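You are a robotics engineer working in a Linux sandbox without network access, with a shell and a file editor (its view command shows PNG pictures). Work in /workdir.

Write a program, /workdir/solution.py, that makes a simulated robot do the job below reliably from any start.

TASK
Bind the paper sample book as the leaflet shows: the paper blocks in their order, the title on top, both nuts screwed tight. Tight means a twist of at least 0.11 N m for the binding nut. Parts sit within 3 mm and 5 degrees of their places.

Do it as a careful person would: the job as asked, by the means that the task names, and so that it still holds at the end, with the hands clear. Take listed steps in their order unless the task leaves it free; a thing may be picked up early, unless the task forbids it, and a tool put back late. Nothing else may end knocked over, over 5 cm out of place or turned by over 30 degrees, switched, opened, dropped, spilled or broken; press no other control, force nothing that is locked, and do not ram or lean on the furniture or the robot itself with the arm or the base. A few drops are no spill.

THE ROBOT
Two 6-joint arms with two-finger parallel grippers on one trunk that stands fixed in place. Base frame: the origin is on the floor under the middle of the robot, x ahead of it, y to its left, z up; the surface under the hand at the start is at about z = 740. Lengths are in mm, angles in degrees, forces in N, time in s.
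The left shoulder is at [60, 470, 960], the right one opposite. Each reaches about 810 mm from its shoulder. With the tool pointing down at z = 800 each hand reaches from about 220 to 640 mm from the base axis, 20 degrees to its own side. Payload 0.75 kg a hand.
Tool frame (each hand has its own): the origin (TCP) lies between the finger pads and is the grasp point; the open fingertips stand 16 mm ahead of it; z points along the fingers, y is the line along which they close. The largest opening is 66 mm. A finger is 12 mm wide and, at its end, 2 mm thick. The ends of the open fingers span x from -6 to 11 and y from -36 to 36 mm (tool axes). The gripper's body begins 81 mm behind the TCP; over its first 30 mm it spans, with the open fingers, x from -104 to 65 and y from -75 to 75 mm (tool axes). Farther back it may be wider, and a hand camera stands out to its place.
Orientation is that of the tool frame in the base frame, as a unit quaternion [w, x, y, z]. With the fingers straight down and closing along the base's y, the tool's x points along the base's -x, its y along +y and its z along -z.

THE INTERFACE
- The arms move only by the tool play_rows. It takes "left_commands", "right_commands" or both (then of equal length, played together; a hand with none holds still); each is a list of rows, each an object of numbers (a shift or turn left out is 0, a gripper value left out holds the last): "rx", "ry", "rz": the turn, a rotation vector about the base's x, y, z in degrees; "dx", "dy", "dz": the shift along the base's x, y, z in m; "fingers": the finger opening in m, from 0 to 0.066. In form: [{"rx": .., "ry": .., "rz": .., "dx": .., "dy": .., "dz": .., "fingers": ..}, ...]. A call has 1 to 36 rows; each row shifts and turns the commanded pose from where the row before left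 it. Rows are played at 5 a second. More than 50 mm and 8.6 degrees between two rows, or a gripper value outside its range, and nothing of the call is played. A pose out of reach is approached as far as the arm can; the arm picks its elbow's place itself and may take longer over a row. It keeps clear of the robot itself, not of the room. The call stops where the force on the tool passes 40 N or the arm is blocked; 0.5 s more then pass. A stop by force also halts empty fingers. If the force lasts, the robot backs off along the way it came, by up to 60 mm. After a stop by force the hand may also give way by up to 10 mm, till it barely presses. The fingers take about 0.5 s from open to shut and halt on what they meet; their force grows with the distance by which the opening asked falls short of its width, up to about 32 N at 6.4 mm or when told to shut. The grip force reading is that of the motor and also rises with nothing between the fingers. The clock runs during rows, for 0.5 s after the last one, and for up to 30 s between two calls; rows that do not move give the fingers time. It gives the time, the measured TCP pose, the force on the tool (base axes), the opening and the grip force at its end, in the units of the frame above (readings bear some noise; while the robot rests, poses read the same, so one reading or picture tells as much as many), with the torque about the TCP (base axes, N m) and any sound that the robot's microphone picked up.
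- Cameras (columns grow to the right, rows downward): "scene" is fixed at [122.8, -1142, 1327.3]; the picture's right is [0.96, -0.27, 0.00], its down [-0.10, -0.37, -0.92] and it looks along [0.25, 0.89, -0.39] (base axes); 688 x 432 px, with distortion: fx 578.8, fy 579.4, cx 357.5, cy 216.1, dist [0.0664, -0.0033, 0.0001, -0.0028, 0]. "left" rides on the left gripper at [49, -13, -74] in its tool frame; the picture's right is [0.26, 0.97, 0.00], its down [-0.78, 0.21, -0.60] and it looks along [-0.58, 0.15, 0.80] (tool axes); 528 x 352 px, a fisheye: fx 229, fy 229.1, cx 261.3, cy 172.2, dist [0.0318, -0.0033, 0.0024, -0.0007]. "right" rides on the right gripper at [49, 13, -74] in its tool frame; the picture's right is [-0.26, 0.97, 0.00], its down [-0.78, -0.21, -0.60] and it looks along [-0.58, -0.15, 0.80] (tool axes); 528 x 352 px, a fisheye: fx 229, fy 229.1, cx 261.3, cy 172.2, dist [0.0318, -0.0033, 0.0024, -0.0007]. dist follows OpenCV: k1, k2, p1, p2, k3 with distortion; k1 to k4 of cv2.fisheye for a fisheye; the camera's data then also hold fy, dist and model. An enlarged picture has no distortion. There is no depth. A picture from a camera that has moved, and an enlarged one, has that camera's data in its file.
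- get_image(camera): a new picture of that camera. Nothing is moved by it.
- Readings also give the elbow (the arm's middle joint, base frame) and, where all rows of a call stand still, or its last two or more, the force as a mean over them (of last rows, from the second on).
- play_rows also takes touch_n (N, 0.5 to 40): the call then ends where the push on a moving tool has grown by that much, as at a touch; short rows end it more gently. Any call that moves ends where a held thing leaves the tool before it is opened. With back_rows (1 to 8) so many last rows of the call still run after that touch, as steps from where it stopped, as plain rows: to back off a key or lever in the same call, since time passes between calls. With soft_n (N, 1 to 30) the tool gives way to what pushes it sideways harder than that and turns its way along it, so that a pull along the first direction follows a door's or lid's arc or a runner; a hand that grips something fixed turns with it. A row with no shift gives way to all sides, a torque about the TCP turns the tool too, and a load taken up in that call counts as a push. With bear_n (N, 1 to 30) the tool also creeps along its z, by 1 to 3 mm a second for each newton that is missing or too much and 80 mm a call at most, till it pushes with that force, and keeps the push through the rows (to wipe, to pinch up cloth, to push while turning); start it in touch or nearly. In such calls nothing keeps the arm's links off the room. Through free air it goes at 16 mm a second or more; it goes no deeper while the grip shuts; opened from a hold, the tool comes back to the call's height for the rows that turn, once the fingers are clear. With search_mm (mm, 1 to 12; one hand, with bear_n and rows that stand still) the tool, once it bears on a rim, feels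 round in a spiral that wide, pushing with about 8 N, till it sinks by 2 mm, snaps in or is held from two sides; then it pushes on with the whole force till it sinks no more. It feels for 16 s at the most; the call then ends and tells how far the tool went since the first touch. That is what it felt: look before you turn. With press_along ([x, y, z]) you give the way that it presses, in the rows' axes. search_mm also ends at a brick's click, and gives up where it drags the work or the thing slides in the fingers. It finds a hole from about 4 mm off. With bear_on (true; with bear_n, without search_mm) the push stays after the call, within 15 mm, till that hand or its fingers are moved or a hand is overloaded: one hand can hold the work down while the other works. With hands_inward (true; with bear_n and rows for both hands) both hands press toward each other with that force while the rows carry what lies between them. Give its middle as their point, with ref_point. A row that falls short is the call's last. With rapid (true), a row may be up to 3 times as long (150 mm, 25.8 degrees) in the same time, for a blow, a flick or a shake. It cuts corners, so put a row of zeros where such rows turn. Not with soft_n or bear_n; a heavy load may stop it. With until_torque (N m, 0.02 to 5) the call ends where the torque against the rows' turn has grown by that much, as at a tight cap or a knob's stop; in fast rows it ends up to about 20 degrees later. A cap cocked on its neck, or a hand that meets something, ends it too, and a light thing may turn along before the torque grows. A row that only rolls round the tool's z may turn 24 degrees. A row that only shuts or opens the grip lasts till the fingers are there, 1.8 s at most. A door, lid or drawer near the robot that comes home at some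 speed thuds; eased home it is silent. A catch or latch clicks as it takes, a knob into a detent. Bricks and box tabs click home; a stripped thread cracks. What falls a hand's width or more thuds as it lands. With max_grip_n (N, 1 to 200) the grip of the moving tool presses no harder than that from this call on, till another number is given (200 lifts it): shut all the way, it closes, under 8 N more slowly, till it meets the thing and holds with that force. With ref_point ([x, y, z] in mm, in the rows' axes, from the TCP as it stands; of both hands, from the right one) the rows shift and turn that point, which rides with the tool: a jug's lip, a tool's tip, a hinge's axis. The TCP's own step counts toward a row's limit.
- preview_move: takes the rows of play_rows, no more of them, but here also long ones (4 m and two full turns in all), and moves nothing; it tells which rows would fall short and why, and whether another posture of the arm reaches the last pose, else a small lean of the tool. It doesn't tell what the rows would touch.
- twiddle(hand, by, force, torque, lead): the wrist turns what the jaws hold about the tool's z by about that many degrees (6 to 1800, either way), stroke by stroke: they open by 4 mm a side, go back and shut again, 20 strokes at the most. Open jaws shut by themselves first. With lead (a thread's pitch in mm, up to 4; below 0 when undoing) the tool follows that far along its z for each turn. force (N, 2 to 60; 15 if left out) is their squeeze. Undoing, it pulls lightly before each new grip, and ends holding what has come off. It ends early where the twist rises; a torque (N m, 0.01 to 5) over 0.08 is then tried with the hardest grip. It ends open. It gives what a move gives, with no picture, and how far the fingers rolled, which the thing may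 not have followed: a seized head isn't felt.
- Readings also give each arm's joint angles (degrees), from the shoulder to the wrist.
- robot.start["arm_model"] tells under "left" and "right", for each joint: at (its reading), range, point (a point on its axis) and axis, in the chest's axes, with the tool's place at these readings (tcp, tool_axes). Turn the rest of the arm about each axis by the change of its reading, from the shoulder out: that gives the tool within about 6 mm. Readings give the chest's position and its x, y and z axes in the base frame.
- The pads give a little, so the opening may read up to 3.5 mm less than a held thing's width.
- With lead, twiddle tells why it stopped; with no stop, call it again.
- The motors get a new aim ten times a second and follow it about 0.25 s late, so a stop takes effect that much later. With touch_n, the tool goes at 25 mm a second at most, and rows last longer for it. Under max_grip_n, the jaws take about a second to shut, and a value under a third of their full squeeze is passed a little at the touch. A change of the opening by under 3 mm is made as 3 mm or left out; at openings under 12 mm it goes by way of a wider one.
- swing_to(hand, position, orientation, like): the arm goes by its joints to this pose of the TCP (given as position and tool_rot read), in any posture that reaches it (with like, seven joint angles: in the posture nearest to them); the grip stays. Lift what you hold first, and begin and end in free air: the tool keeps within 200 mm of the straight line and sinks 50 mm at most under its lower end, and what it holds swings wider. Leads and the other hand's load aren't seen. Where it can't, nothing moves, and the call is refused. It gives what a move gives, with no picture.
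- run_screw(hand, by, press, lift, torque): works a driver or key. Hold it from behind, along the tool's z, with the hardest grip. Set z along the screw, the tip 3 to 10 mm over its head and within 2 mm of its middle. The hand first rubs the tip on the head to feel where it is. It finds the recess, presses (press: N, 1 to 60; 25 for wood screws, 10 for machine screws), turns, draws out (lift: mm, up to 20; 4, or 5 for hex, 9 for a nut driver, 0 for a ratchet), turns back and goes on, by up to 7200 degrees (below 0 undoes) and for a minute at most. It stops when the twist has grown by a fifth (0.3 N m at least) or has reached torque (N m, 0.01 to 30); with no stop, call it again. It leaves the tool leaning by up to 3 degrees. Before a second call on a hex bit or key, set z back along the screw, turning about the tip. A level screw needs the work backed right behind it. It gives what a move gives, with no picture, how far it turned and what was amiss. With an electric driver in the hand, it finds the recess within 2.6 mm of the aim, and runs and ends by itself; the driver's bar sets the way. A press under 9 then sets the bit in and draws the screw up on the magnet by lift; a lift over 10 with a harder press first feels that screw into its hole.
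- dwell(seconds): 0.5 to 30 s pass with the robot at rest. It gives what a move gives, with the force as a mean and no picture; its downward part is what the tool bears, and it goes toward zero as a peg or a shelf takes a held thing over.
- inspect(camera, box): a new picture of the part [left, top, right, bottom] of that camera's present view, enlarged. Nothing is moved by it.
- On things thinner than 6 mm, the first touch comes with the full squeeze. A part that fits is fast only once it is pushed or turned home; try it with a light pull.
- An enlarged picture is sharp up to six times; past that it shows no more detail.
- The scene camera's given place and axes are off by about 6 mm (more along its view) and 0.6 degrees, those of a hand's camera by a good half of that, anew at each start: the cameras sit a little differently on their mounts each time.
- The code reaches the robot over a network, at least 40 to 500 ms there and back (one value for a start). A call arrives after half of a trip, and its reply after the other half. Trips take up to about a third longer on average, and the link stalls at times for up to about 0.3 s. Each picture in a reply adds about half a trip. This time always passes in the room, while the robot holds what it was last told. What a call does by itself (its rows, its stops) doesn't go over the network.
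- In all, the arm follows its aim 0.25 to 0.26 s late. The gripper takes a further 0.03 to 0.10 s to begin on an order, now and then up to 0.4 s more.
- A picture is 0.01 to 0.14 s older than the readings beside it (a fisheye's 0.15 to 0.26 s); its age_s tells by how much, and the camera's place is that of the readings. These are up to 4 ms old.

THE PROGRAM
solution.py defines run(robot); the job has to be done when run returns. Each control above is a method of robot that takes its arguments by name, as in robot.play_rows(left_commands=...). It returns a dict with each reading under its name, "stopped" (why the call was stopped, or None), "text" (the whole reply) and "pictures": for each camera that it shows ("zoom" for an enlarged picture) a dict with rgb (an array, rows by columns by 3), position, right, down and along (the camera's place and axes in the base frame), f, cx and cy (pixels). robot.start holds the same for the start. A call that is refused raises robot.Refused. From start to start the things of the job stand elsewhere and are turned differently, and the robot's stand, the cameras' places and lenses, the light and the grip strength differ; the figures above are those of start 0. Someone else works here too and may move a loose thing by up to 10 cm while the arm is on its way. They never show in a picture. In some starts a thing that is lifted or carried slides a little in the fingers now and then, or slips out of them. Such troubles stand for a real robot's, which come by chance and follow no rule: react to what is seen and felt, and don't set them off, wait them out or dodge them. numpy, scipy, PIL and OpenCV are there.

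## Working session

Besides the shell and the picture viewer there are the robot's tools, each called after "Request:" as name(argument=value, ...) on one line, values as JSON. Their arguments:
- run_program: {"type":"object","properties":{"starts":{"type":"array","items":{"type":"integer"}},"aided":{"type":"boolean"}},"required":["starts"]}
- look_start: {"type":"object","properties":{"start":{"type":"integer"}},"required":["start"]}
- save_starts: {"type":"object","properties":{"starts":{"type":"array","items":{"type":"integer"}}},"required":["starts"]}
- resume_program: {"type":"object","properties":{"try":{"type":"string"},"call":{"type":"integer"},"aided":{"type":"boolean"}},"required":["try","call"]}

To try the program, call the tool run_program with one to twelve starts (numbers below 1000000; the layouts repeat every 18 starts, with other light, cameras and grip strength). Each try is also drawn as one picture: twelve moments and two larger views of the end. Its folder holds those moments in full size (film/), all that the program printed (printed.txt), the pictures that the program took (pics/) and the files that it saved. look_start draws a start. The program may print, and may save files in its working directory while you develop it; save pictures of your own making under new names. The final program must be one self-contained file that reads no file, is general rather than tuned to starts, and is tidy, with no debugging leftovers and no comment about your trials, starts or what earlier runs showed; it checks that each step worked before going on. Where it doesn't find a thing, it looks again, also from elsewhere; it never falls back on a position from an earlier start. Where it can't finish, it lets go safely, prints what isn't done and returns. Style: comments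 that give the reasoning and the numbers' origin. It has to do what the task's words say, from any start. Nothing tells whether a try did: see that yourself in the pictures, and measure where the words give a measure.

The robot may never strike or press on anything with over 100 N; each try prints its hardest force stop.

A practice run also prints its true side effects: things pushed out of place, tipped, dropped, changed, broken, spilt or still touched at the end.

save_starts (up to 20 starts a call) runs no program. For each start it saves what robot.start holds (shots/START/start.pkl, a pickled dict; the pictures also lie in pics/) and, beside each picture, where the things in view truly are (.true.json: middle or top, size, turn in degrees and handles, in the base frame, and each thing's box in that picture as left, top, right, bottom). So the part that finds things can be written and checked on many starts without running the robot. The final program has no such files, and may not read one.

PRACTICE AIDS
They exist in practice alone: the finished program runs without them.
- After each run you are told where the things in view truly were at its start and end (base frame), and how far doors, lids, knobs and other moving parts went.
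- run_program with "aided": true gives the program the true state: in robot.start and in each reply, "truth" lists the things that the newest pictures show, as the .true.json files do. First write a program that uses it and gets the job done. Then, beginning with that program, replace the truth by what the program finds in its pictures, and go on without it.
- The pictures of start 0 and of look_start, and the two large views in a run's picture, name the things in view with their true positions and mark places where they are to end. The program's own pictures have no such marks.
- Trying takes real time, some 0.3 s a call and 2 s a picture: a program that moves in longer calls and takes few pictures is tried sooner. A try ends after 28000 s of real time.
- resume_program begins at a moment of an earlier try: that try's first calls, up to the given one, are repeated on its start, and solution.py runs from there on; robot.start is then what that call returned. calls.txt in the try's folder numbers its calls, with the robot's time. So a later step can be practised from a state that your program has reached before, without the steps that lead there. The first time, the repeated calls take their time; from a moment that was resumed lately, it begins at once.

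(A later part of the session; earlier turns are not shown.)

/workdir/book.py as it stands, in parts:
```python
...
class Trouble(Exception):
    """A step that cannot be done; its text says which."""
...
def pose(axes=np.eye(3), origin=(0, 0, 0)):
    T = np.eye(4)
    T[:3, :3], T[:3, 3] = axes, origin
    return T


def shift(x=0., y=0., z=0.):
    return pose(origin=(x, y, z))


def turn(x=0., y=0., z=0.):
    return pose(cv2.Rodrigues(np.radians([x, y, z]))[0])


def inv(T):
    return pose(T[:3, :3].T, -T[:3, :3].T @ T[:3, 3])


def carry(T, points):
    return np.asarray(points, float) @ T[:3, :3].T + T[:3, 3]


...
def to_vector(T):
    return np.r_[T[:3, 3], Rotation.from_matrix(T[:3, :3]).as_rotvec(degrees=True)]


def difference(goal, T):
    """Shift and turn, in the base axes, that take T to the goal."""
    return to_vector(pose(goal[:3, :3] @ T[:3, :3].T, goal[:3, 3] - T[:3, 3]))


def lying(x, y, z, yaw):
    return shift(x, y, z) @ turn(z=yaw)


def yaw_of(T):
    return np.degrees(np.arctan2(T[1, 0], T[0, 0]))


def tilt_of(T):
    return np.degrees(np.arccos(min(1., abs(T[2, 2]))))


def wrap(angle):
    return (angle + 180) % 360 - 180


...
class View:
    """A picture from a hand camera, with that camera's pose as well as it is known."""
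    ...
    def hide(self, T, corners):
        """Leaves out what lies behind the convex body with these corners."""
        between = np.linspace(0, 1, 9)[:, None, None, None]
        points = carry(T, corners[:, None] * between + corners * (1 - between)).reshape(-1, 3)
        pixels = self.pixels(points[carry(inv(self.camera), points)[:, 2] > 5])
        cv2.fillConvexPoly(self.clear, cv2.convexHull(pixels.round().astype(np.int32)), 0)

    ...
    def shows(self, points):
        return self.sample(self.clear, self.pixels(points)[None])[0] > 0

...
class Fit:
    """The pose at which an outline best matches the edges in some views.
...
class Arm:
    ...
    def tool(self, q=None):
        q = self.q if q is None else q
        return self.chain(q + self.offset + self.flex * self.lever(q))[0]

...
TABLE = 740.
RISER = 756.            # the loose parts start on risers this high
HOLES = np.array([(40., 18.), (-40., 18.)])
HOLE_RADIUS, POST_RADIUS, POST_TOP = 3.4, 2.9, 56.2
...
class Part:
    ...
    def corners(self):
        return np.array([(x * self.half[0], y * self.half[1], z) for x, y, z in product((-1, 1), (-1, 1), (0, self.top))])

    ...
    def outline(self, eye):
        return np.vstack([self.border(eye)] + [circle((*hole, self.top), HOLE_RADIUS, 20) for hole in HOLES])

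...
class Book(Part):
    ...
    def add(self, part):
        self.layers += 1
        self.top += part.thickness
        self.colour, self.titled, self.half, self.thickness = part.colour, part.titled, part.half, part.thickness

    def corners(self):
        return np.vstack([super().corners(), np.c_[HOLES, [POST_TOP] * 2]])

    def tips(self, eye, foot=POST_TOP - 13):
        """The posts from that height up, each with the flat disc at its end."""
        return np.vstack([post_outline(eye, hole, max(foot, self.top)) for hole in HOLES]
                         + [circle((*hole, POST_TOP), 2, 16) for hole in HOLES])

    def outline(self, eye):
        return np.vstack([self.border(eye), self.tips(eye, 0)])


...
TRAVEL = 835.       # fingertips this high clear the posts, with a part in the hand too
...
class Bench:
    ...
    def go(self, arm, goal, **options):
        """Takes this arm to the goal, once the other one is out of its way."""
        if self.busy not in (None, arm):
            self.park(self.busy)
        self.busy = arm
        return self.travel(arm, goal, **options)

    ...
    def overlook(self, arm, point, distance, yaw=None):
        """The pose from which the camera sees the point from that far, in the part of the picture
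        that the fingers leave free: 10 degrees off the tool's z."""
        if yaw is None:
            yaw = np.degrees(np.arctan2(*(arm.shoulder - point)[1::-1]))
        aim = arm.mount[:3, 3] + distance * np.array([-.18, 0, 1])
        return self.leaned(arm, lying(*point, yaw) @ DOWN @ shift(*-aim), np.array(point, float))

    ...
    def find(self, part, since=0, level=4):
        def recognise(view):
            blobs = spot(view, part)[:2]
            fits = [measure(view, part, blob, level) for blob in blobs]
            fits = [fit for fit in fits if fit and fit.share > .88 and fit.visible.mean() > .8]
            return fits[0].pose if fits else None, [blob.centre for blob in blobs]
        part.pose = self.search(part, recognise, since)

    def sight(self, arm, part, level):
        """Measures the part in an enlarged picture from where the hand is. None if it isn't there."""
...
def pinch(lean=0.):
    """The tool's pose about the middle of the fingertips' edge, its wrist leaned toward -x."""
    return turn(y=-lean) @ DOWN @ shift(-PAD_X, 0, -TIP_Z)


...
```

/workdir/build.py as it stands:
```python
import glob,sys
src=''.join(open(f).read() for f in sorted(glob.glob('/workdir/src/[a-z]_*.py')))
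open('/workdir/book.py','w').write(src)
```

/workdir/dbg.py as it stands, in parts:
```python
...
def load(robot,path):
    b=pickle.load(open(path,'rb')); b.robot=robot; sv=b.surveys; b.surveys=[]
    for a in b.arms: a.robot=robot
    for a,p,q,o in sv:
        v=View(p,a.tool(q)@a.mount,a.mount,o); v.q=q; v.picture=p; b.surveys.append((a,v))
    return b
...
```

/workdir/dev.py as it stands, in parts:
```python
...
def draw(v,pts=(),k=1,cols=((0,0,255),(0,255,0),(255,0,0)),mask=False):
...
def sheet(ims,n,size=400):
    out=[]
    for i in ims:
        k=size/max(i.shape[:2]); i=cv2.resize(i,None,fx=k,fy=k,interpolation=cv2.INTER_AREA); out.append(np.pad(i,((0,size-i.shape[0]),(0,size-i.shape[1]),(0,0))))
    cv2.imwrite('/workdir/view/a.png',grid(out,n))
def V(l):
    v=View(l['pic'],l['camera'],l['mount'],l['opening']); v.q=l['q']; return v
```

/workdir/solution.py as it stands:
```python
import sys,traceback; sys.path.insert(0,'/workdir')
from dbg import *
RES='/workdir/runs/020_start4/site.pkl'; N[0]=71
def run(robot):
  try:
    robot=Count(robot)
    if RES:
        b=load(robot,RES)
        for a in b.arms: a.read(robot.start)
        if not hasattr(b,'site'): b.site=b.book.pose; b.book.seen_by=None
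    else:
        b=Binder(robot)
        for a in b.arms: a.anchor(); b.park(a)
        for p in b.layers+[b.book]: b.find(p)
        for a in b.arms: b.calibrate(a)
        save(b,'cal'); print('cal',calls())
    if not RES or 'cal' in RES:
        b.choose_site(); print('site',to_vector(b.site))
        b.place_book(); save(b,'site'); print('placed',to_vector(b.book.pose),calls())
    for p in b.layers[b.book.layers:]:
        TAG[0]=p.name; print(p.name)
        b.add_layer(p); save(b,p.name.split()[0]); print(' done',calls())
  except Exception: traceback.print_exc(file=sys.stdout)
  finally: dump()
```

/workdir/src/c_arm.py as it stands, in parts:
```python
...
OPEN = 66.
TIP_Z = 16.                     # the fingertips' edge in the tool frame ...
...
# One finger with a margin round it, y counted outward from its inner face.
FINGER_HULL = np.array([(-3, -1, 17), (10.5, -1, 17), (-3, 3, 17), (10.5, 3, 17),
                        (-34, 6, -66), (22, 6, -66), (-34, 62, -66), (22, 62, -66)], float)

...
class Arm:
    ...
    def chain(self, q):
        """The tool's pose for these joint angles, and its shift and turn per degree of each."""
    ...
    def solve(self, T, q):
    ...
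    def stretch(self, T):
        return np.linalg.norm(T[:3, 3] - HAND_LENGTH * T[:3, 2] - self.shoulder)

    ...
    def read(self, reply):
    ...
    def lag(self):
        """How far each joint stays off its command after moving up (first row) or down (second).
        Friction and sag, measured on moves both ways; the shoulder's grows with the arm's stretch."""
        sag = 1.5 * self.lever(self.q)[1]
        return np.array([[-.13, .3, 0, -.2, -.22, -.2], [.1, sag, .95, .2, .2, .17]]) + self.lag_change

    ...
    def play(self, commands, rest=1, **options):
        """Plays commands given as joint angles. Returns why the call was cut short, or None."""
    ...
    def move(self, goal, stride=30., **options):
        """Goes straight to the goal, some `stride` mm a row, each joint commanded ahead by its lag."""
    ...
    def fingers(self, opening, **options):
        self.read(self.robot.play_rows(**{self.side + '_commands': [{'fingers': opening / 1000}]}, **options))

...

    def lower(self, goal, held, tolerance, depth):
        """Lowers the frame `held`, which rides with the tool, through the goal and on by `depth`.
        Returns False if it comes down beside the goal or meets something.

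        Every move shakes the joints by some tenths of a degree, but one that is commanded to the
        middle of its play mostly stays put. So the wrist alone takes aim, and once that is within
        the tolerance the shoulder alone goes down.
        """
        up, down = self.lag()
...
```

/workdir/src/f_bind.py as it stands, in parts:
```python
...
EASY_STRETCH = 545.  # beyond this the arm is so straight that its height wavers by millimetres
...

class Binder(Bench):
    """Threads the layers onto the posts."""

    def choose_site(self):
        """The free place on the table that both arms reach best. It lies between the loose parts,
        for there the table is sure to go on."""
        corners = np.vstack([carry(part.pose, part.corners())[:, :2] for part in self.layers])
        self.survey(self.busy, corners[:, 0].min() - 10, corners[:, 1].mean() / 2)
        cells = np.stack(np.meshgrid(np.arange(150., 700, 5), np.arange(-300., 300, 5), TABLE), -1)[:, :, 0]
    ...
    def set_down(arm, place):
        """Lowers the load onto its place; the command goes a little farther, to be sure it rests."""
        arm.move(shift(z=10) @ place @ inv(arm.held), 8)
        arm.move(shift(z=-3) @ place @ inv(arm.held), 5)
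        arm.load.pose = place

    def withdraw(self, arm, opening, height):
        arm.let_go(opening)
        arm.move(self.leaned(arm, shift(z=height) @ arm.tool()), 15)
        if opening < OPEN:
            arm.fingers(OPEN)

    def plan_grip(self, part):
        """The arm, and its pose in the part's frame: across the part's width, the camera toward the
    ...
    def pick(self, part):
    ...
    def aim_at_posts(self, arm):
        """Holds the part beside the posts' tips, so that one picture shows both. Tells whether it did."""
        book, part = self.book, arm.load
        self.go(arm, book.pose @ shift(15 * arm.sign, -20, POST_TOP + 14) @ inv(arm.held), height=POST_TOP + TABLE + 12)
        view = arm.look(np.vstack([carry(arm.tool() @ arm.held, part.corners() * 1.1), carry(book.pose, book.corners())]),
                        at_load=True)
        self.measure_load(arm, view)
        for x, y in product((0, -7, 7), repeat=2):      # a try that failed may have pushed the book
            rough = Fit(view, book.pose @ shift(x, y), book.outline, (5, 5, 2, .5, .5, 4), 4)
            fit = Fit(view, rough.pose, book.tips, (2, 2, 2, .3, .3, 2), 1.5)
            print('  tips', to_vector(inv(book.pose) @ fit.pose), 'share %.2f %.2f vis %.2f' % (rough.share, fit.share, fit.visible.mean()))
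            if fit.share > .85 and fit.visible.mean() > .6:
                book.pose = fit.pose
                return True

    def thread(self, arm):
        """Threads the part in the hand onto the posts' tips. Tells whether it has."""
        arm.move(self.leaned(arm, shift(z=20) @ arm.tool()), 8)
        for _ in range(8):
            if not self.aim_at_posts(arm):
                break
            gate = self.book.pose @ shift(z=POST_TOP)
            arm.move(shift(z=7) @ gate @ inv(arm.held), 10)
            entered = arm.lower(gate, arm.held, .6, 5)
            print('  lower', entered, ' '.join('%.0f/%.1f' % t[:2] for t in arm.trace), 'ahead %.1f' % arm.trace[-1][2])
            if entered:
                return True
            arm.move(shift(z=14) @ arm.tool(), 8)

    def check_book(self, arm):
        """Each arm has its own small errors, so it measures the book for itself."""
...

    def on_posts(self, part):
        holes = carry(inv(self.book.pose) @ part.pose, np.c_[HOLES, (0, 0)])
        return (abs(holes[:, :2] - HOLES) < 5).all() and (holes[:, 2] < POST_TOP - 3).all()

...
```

View /workdir/view/a.png

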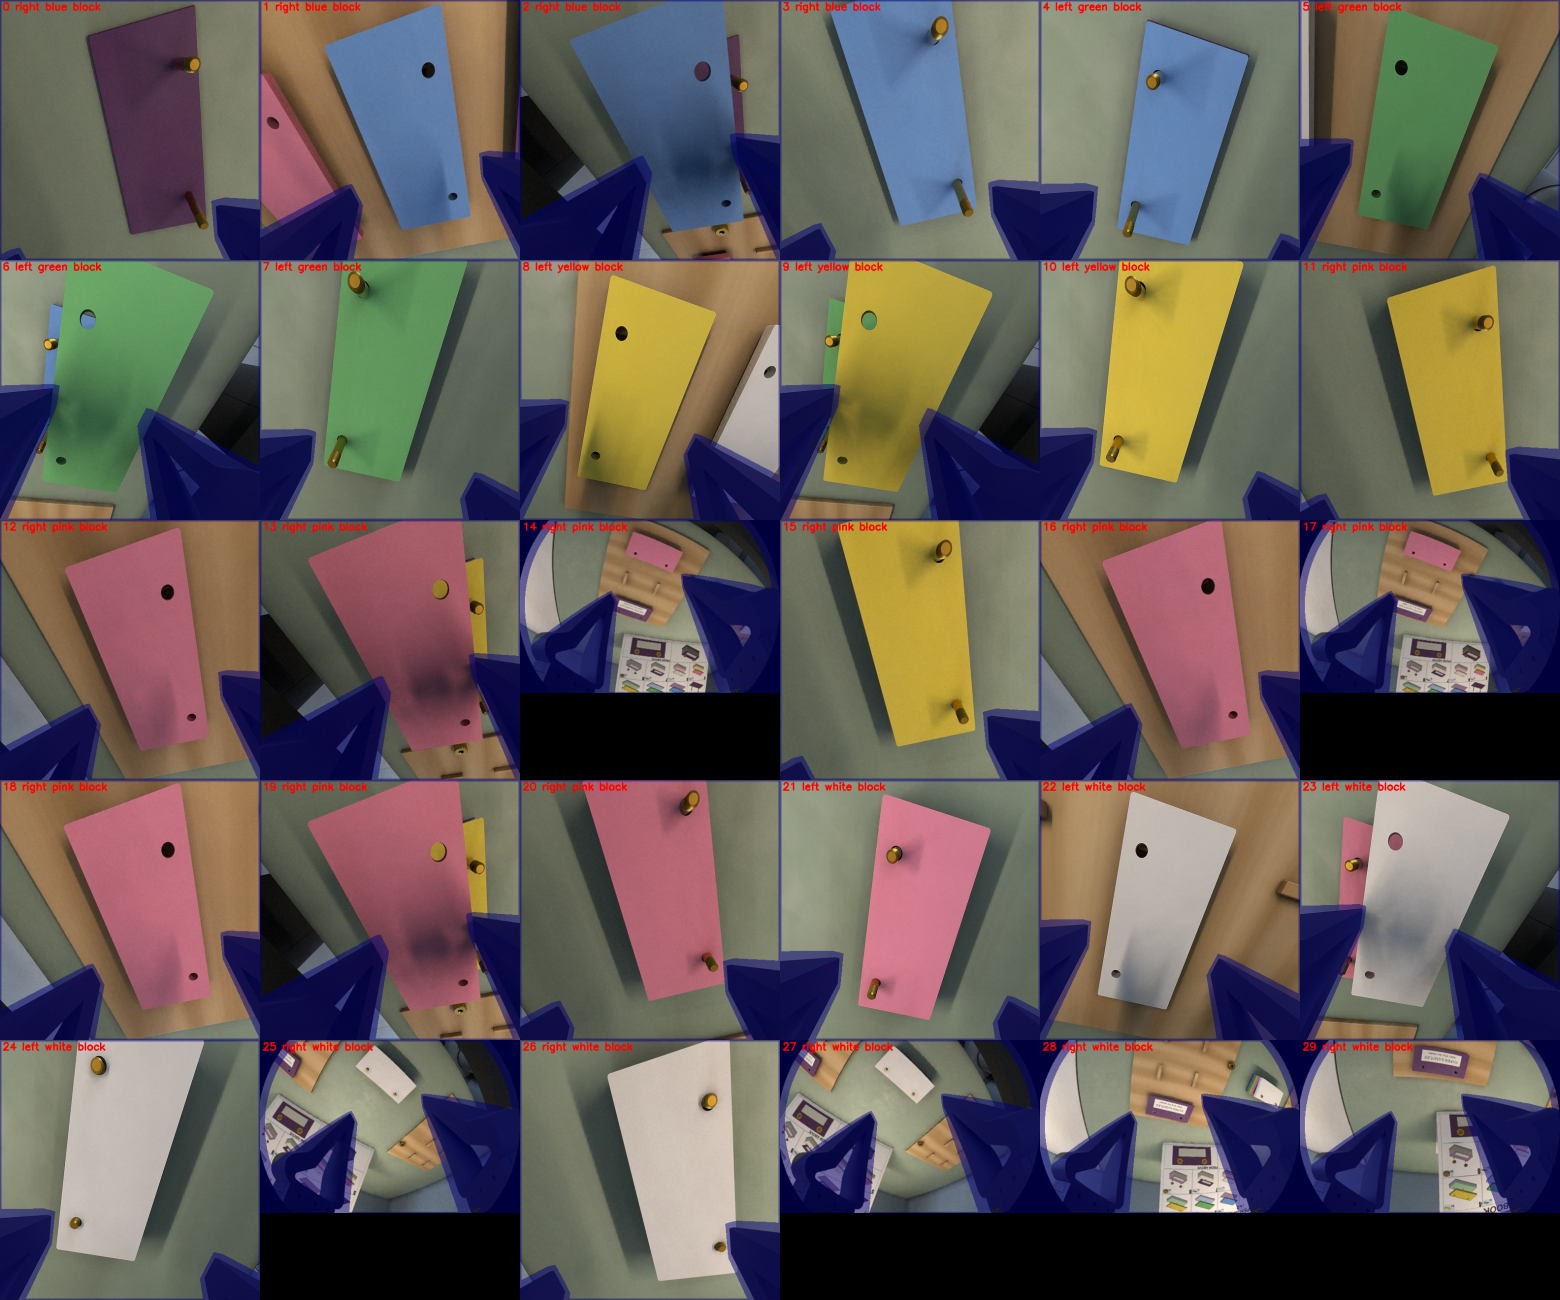

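```bash
cd /workdir && OMP_NUM_THREADS=1 timeout 60 python -c "
from dev import *
D=pickle.load(open('runs/022_start4/log.pkl','rb')); b=pickle.load(open('runs/022_start4/pink.pkl','rb'))
P=D['play']
for i,p in enumerate(P):
    a=b.arms[p['side']=='right']
    z=a.tool(p['q'])[2,3]
    if p['n']>1 and P[i-1]['n']==1 and P[i-2]['n']==1 and z<830:
        for p in P[i-1:i+2]: print(p['tag'][:5],p['n'],to_vector(a.tool(p['q']))[:3],'lag',p['q']-p['qc'],p['F'])
for a in b.arms: print(a.lag_change)
" 
```

```text
blue  1 [359.39 -20.29 806.89] lag [-0.    0.45  0.33 -0.08  0.25  0.18] [-0.5, -1.6, 0.6]
blue  6 [359.52 -18.41 768.63] lag [ 0.06  0.76 -0.5  -0.15  0.71  0.19] [0.4, 0.0, -0.1]
blue  3 [360.24 -17.65 761.18] lag [ 0.06  0.36 -0.71  0.11  1.17 -0.22] [-0.2, -0.8, 9.0]
green 1 [345.74   6.   801.77] lag [0.14 0.43 0.48 0.02 0.12 0.24] [-1.8, 1.9, 0.8]
green 5 [347.39   4.88 772.55] lag [ 0.23  0.32  0.28 -0.09 -0.02 -0.11] [0.0, -1.1, 1.2]
green 3 [348.93   2.58 768.83] lag [ 0.04 -0.29  0.54  0.06  0.81 -0.22] [-3.3, 4.5, 7.8]
yello 1 [346.18   6.1  806.29] lag [ 0.09  0.36  0.6   0.06 -0.03  0.04] [-1.2, 2.3, -0.5]
yello 4 [346.27   5.85 783.56] lag [ 0.1   0.45 -0.21 -0.35  0.81  0.18] [-1.0, 1.1, 0.9]
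yello 4 [347.72   2.62 776.69] lag [-0.07 -0.19 -0.09 -0.16  0.48 -0.05] [-1.1, 2.3, 9.8]
pink  1 [356.49 -19.64 807.55] lag [-0.02  0.17  0.61  0.13 -0.27 -0.02] [-0.7, -0.1, 1.0]
pink  3 [356.98 -17.71 799.42] lag [ 0.14 -0.02 -0.16 -0.14  0.85  0.06] [-1.9, -3.1, 8.4]
pink  5 [358.86 -16.44 784.42] lag [ 0.06 -0.23  0.08  0.05 -0.06 -0.19] [0.5, 0.7, 8.5]
white 1 [352.16   5.19 806.03] lag [ 0.24  2.71 -0.65 -0.57  0.56  0.65] [3.4, -4.6, -2.4]
white 4 [353.06   3.29 804.06] lag [ 0.17 -0.44 -0.77 -0.32  0.97  0.47] [-2.0, 3.0, 12.1]
white 5 [353.59   4.35 853.43] lag [ 0.11  2.16  0.79 -0.21 -0.01  0.52] [-0.1, -0.4, -1.9]
[[ 0.04 -0.15  0.07 -0.08  0.1   0.1 ]
 [ 0.18  0.26 -0.43  0.02  0.11  0.18]]
[[ 0.03 -0.25  0.14 -0.03 -0.11  0.07]
 [ 0.02 -0.08  0.04 -0.03  0.   -0.04]]
```

```bash
cd /workdir && cat > d15.py <<'EOF'
from dev import *
b=pickle.load(open('runs/022_start4/pink.pkl','rb')); part=b.layers[4]; book=b.book; book.pose=lying(350,0,740,-90)
for a in b.arms[:1]:
  for lean in (0,12,25):
    grip=shift(z=-.5)@turn(z=90-90*a.sign)@pinch(lean)
    print('lean',lean)
    for dz in (10,18):
     for dy in (-20,-26,-32,-40):
      row=[]
      for dx in (-30,-15,0,15,25,35,50):
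        P=book.pose@shift(dx*a.sign,dy,POST_TOP+dz); T=P@grip
        v=View(a.lens,T@a.mount,a.mount,57); v.hide(P,part.corners()*1.03)
        o=book.tips(carry(inv(book.pose),v.eye))[:,:3]; s=v.shows(carry(book.pose,o))
        row.append('%.1f/%.1f'%(s[o[:,0]>0].mean(),s[o[:,0]<0].mean()))
      print(' ',dz,dy,*row)
EOF
OMP_NUM_THREADS=1 timeout 100 python d15.py
```

```text
lean 0
  10 -20 0.0/0.0 0.0/0.0 1.0/0.0 1.0/0.3 1.0/0.4 0.9/0.8 0.0/0.8
  10 -26 0.0/0.0 0.0/0.0 1.0/0.0 1.0/0.0 1.0/0.0 1.0/0.2 0.0/0.5
  10 -32 0.0/0.0 0.0/0.0 1.0/0.0 1.0/0.0 1.0/0.0 1.0/0.0 0.0/0.0
  10 -40 0.0/0.0 0.0/0.0 1.0/0.0 1.0/0.0 1.0/0.0 1.0/0.0 0.0/0.0
  18 -20 0.0/0.0 0.0/0.0 1.0/0.0 0.8/0.1 0.8/0.2 0.7/0.7 0.0/0.7
  18 -26 0.0/0.0 0.0/0.0 1.0/0.0 1.0/0.0 1.0/0.0 1.0/0.3 0.0/0.5
  18 -32 0.0/0.0 0.0/0.0 1.0/0.0 1.0/0.0 1.0/0.0 1.0/0.0 0.0/0.0
  18 -40 0.0/0.3 0.0/0.0 1.0/0.0 1.0/0.0 1.0/0.0 1.0/0.0 0.3/0.0
lean 12
  10 -20 0.0/0.0 0.2/0.0 1.0/0.0 1.0/0.4 1.0/0.5 0.6/0.9 0.0/1.0
  10 -26 0.0/0.0 0.1/0.0 1.0/0.0 1.0/0.0 1.0/0.0 1.0/0.3 0.0/0.5
  10 -32 0.0/0.0 0.0/0.0 1.0/0.0 1.0/0.0 1.0/0.0 1.0/0.0 0.0/0.0
  10 -40 0.0/0.0 0.0/0.0 1.0/0.0 1.0/0.0 1.0/0.0 1.0/0.0 0.0/0.0
  18 -20 0.0/0.0 0.5/0.0 1.0/0.0 1.0/0.2 1.0/0.3 0.7/0.7 0.0/0.7
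  18 -26 0.0/0.0 0.4/0.0 1.0/0.0 1.0/0.0 1.0/0.0 1.0/0.3 0.0/0.5
  18 -32 0.0/0.0 0.3/0.0 1.0/0.0 1.0/0.0 1.0/0.0 1.0/0.0 0.0/0.0
  18 -40 0.0/0.0 0.2/0.0 1.0/0.0 1.0/0.0 1.0/0.0 1.0/0.0 0.0/0.0
lean 25
  10 -20 0.0/0.0 1.0/0.0 1.0/0.0 1.0/0.4 1.0/0.5 0.4/0.8 0.0/1.0
  10 -26 0.0/0.0 1.0/0.0 1.0/0.0 1.0/0.0 1.0/0.0 0.5/0.1 0.0/0.5
  10 -32 0.0/0.0 1.0/0.0 1.0/0.0 1.0/0.0 1.0/0.0 0.7/0.0 0.0/0.0
  10 -40 0.0/0.0 0.9/0.0 1.0/0.0 1.0/0.0 1.0/0.0 1.0/0.0 0.0/0.0
  18 -20 0.0/0.0 0.8/0.0 0.8/0.0 0.9/0.2 1.0/0.3 0.0/0.7 0.0/1.0
  18 -26 0.0/0.0 1.0/0.0 1.0/0.0 1.0/0.0 1.0/0.0 0.5/0.3 0.0/0.5
  18 -32 0.0/0.0 1.0/0.0 1.0/0.0 1.0/0.0 1.0/0.0 0.6/0.0 0.0/0.0
  18 -40 0.0/0.0 1.0/0.0 1.0/0.0 1.0/0.0 1.0/0.0 1.0/0.0 0.0/0.0
```

```bash
cd /workdir && sed -i 's/for dz in (10,18)/for dz in (8,13)/; s/for dy in (-20,-26,-32,-40)/for dy in (-15,-17,-19,-21)/; s/for dx in (-30,-15,0,15,25,35,50)/for dx in (15,20,25,28,31,35)/' d15.py && OMP_NUM_THREADS=1 timeout 100 python d15.py; cat > d16.py <<'EOF'
from dev import *
D=pickle.load(open('runs/022_start4/log.pkl','rb')); L=D['log']
ims=[draw(V(L[k]),k=2,mask=True) for k in (9,19)]
ims=[ims[0][300:1100,0:600],ims[1][300:1100,-600:]]
sheet(ims,2,700)
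EOF
OMP_NUM_THREADS=1 timeout 100 python d16.py
```

```text
lean 0
  8 -15 0.5/0.5 0.5/0.5 0.5/0.5 0.5/0.5 0.5/0.5 0.4/0.5
  8 -17 0.7/0.2 0.7/0.5 0.7/0.6 0.7/0.6 0.6/0.6 0.6/0.6
  8 -19 1.0/0.2 0.9/0.3 0.9/0.4 0.9/0.4 0.8/0.8 0.8/0.8
  8 -21 1.0/0.3 1.0/0.4 1.0/0.5 1.0/0.5 1.0/0.6 1.0/0.6
  13 -15 0.3/0.3 0.3/0.4 0.3/0.3 0.3/0.3 0.3/0.4 0.3/0.3
  13 -17 0.6/0.2 0.6/0.5 0.6/0.5 0.6/0.5 0.6/0.5 0.6/0.5
  13 -19 0.8/0.2 0.8/0.2 0.7/0.3 0.7/0.4 0.7/0.7 0.7/0.7
  13 -21 1.0/0.3 1.0/0.4 1.0/0.4 1.0/0.5 1.0/0.6 1.0/0.6
lean 12
  8 -15 0.2/0.5 0.2/0.5 0.4/0.5 0.4/0.5 0.5/0.5 0.4/0.5
  8 -17 0.9/0.3 0.9/0.6 0.7/0.7 0.7/0.7 0.7/0.7 0.5/0.6
  8 -19 1.0/0.4 1.0/0.4 1.0/0.5 1.0/0.6 1.0/0.8 0.5/0.9
  8 -21 1.0/0.3 1.0/0.4 1.0/0.5 1.0/0.5 1.0/0.6 0.6/0.7
  13 -15 0.2/0.5 0.2/0.5 0.1/0.5 0.2/0.5 0.2/0.4 0.2/0.5
  13 -17 0.5/0.3 0.5/0.6 0.6/0.6 0.6/0.6 0.6/0.6 0.5/0.6
  13 -19 1.0/0.2 1.0/0.2 1.0/0.3 1.0/0.6 0.9/0.7 0.5/0.7
  13 -21 1.0/0.3 1.0/0.4 1.0/0.5 1.0/0.5 1.0/0.6 0.6/0.7
lean 25
  8 -15 0.5/0.5 0.5/0.5 0.5/0.5 0.4/0.5 0.2/0.5 0.0/0.6
  8 -17 0.7/0.2 0.7/0.4 0.7/0.7 0.8/0.7 0.5/0.7 0.1/0.7
  8 -19 1.0/0.3 1.0/0.4 1.0/0.4 1.0/0.5 0.7/0.7 0.4/0.9
  8 -21 1.0/0.3 1.0/0.3 1.0/0.5 1.0/0.5 0.8/0.5 0.5/0.5
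  13 -15 0.4/0.5 0.4/0.5 0.2/0.5 0.2/0.5 0.1/0.5 0.0/0.5
  13 -17 0.6/0.2 0.6/0.5 0.6/0.6 0.6/0.6 0.2/0.6 0.0/0.6
  13 -19 0.9/0.2 1.0/0.2 1.0/0.3 1.0/0.5 0.7/0.7 0.1/0.8
  13 -21 1.0/0.3 1.0/0.4 1.0/0.5 1.0/0.5 0.7/0.5 0.4/0.6
```

View /workdir/view/a.png

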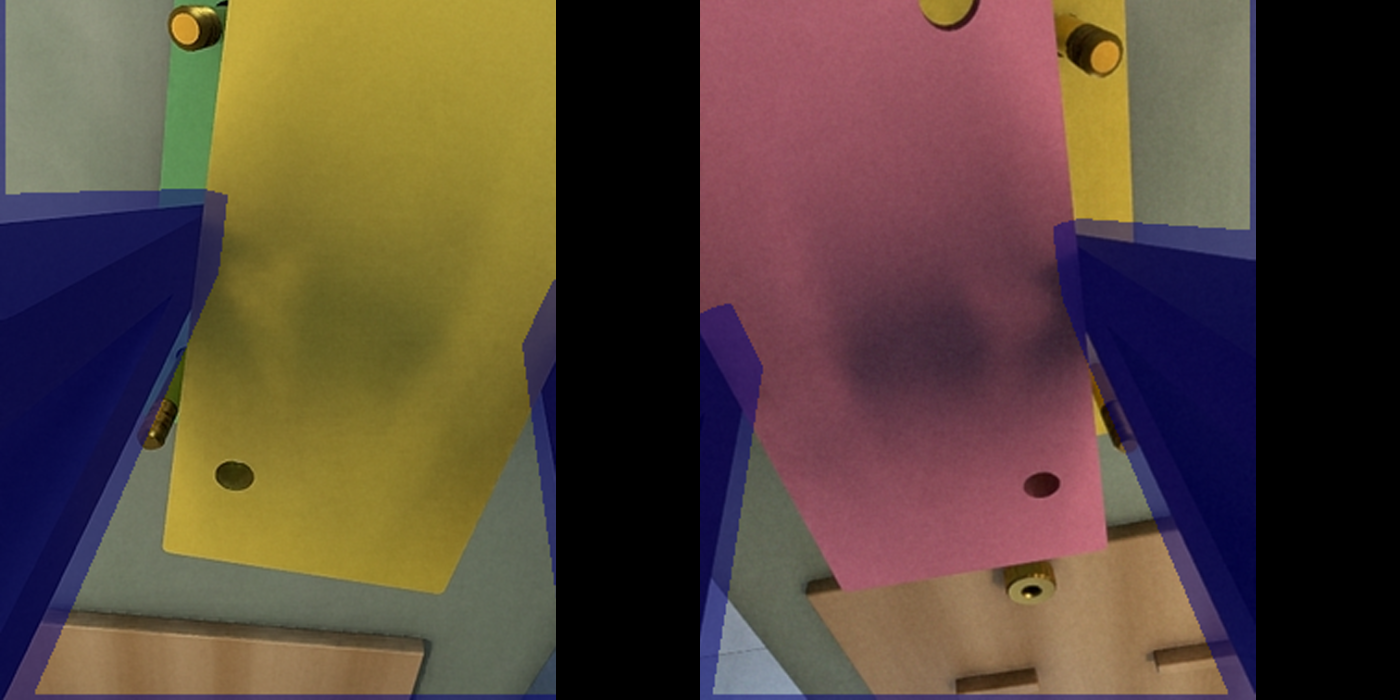

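```bash
cd /workdir && python - <<'EOF'
s=open('src/c_arm.py').read()
s=s.replace('''FINGER_HULL = np.array([(-3, -1, 17), (10.5, -1, 17), (-3, 3, 17), (10.5, 3, 17),
                        (-34, 6, -66), (22, 6, -66), (-34, 62, -66), (22, 62, -66)], float)''','''FINGER_HULL = np.array([(-2, -.7, 17), (10, -.7, 17), (-2, 3, 17), (10, 3, 17),
                        (-32, 7.5, -66), (22, 7.5, -66), (-32, 62, -66), (22, 62, -66)], float)''')
i=s.index('    def lower(self, goal')
s=s[:i]+'''    def lower(self, gate, held, tolerance, depth):
        """Lowers the frame `held`, which rides with the tool, through the gate and straight on by
        `depth`, or till it meets something. Returns how far below the gate it has got.

        Every move shakes the joints by some tenths of a degree, but one that is commanded to the
        middle of its play mostly stays put. So the wrist alone takes aim, and once that is within
        the tolerance the shoulder alone goes down.
        """
        up, down = self.lag()
        command = self.q - (up + down) / 2
        command[1] = self.q[1] - up[1] - .3 * (down[1] - up[1])
        bias = -(up + down)[3:] / 2
        self.trace = []
        for _ in range(60):
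            tool, slopes = self.tool(), self.chain(self.q + self.offset)[1]
            now = tool @ held
            slopes[:3] += np.radians(np.cross(slopes[3:].T, now[:3, 3] - tool[:3, 3])).T
            slopes, miss = slopes[np.ix_([0, 1, 2, 5], [1, 3, 4, 5])], difference(gate, now)[[0, 1, 2, 5]]
            height = -miss[2]
            stride = 4 if height < -4 else max(2.5, height - 6)
            miss[2] = -height if height > 0 else -min(stride, depth + height) / 2      # where the aim counts
            step = np.linalg.solve(slopes, miss)
            aside = np.linalg.norm((slopes[:, 1:] @ step[1:]) * (1, 1, 0, .7))     # a degree is 0.7 mm at the holes
            push = (command[1] - self.q[1] + up[1]) * -slopes[2, 0]               # in mm, of about 1.2 N each
            self.trace.append((height, aside, push, self.reply[self.side + '_wrist_force'][2]))
            if height < -depth or push > (8 if height < -4 else 5) or (abs(height) < .7 and aside > 2.5 * tolerance):
                break
            bias += .25 * np.clip(step[1:], -.4, .4) * (height > 0)
            command[3:] = self.q[3:] + step[1:] + bias + np.clip(.6 * step[1:], -.15, .15)
            if aside < tolerance or not .7 < height < 8:
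                command[1] += stride / -slopes[2, 0]
            if self.play([command.copy()]):
                break
        return -height
'''
open('src/c_arm.py','w').write(s)

s=open('src/f_bind.py').read()
s=s.replace("shift(15 * arm.sign, -20, POST_TOP + 14)","shift(26 * arm.sign, -18.5, POST_TOP + 13)")
s=s.replace('''            if fit.share > .85 and fit.visible.mean() > .6:
                book.pose = fit.pose
''','''            if both_tips(fit):
                book.pose = fit.pose
''')
s=s.replace('''class Binder(Bench):''','''def both_tips(fit):
    return fit.share > .85 and min(fit.matched[fit.outline[:, 0] * side > 0].sum() for side in (-1, 1)) >= 8


class Binder(Bench):''')
s=s.replace('''        """Threads the part in the hand onto the posts' tips. Tells whether it has."""''','''        """Threads the part in the hand onto the posts and down to the stack. Tells whether it has."""''')
s=s.replace('''            entered = arm.lower(gate, arm.held, .6, 5)
            print('  lower', entered, ' '.join('%.0f/%.1f' % t[:2] for t in arm.trace), 'ahead %.1f' % arm.trace[-1][2])
            if entered:
                return True
''','''            depth = arm.lower(gate, arm.held, .6, POST_TOP - self.book.top - .5)
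            print('  lower %.1f short' % (POST_TOP - self.book.top - depth), ' '.join('%.0f/%.1f' % t[:2] for t in arm.trace), 'push %.1f F %.1f' % arm.trace[-1][2:])
            if depth > 5:       # more than the fingers and the arm give when it rests on the tips
                arm.load.pose = arm.tool() @ arm.held
                return True
''')
i=s.index('    def on_posts')
s=s[:i]+'''    def gap_below(self, arm, part):
        """How far above the stack the part is, if both posts go through it; else None."""
        book = self.book
        if np.linalg.norm(part.pose[:2, 3] - book.pose[:2, 3]) > 40:
            return None
        part.floor, part.pose = TABLE + book.top, book.pose @ shift(z=book.top)
        self.go(arm, self.overlook(arm, carry(part.pose, (0, 0, 10)), 190, yaw_of(book.pose) + 90 - 90 * arm.sign))
        layer = self.sight(arm, part, 12)
        if not layer:
            return None
        T = part.pose @ turn(z=180 * (abs(wrap(yaw_of(part.pose) - yaw_of(book.pose))) > 90))
        x, y, z = carry(T, (*HOLES.mean(0), 0))
        posts = Fit(layer.view, lying(x, y, book.pose[2, 3], yaw_of(T)) @ shift(*-HOLES.mean(0)),
                    lambda eye: book.tips(eye, min(POST_TOP - 5, z - TABLE + part.thickness)), (1, 1, 3, .3, .3, 1), 2)
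        gaps = carry(inv(posts.pose) @ T, np.c_[HOLES, (0, 0)])[:, 2] - book.top
        print('  gaps', gaps, 'shares %.2f %.2f' % (layer.share, posts.share), to_vector(posts.pose), 'tilt %.1f' % tilt_of(T))
        if both_tips(posts):
            book.pose, book.seen_by = posts.pose, arm
            return gaps.max()

    def press_down(self, arm, part):
        """A layer let go of too high jams on the posts; a push between its holes frees it."""
        spot = self.book.pose @ shift(*HOLES.mean(0), self.book.top + part.thickness) @ turn(z=90 - 90 * arm.sign)
        tips = pinch(next(lean for lean in range(0, 31, 5) if lean == 30 or arm.stretch(spot @ pinch(lean)) < EASY_STRETCH))
        self.go(arm, shift(z=POST_TOP - self.book.top + 10) @ spot @ tips)
        arm.fingers(0)
        arm.move(shift(z=-4) @ spot @ tips, 5)
        arm.move(shift(z=POST_TOP - self.book.top + 10) @ spot @ tips, 15)
        arm.fingers(OPEN)

    def add_layer(self, part):
        book = self.book
        for _ in range(8):
            self.check_book(self.plan_grip(part)[0])
            arm = self.pick(part)
            try:
                if not self.thread(arm):        # back to where it lay, to have a free view of the book
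                    book.seen_by = None
                    self.go(arm, shift(z=25) @ part.pose @ inv(arm.held))
                    self.set_down(arm, part.pose)
            except Slipped as slip:
                print(' ', slip)
            self.withdraw(arm, OPEN, max(20, TRAVEL - arm.tool()[2, 3] + TIP_Z))
            for _ in range(4):
                gap = self.gap_below(arm, part)
                if gap is None:
                    break
                if gap < 2:
                    return book.add(part)
                self.press_down(arm, part)
            else:
                break
            part.floor = RISER
            self.find(part, len(self.surveys), 12)
        raise Trouble(f'the {part.name} is not down on the stack')
'''
open('src/f_bind.py','w').write(s)
EOF
python build.py; sed -i "s#^RES=.*#RES=''#" solution.py
```

```text
(no output)
```

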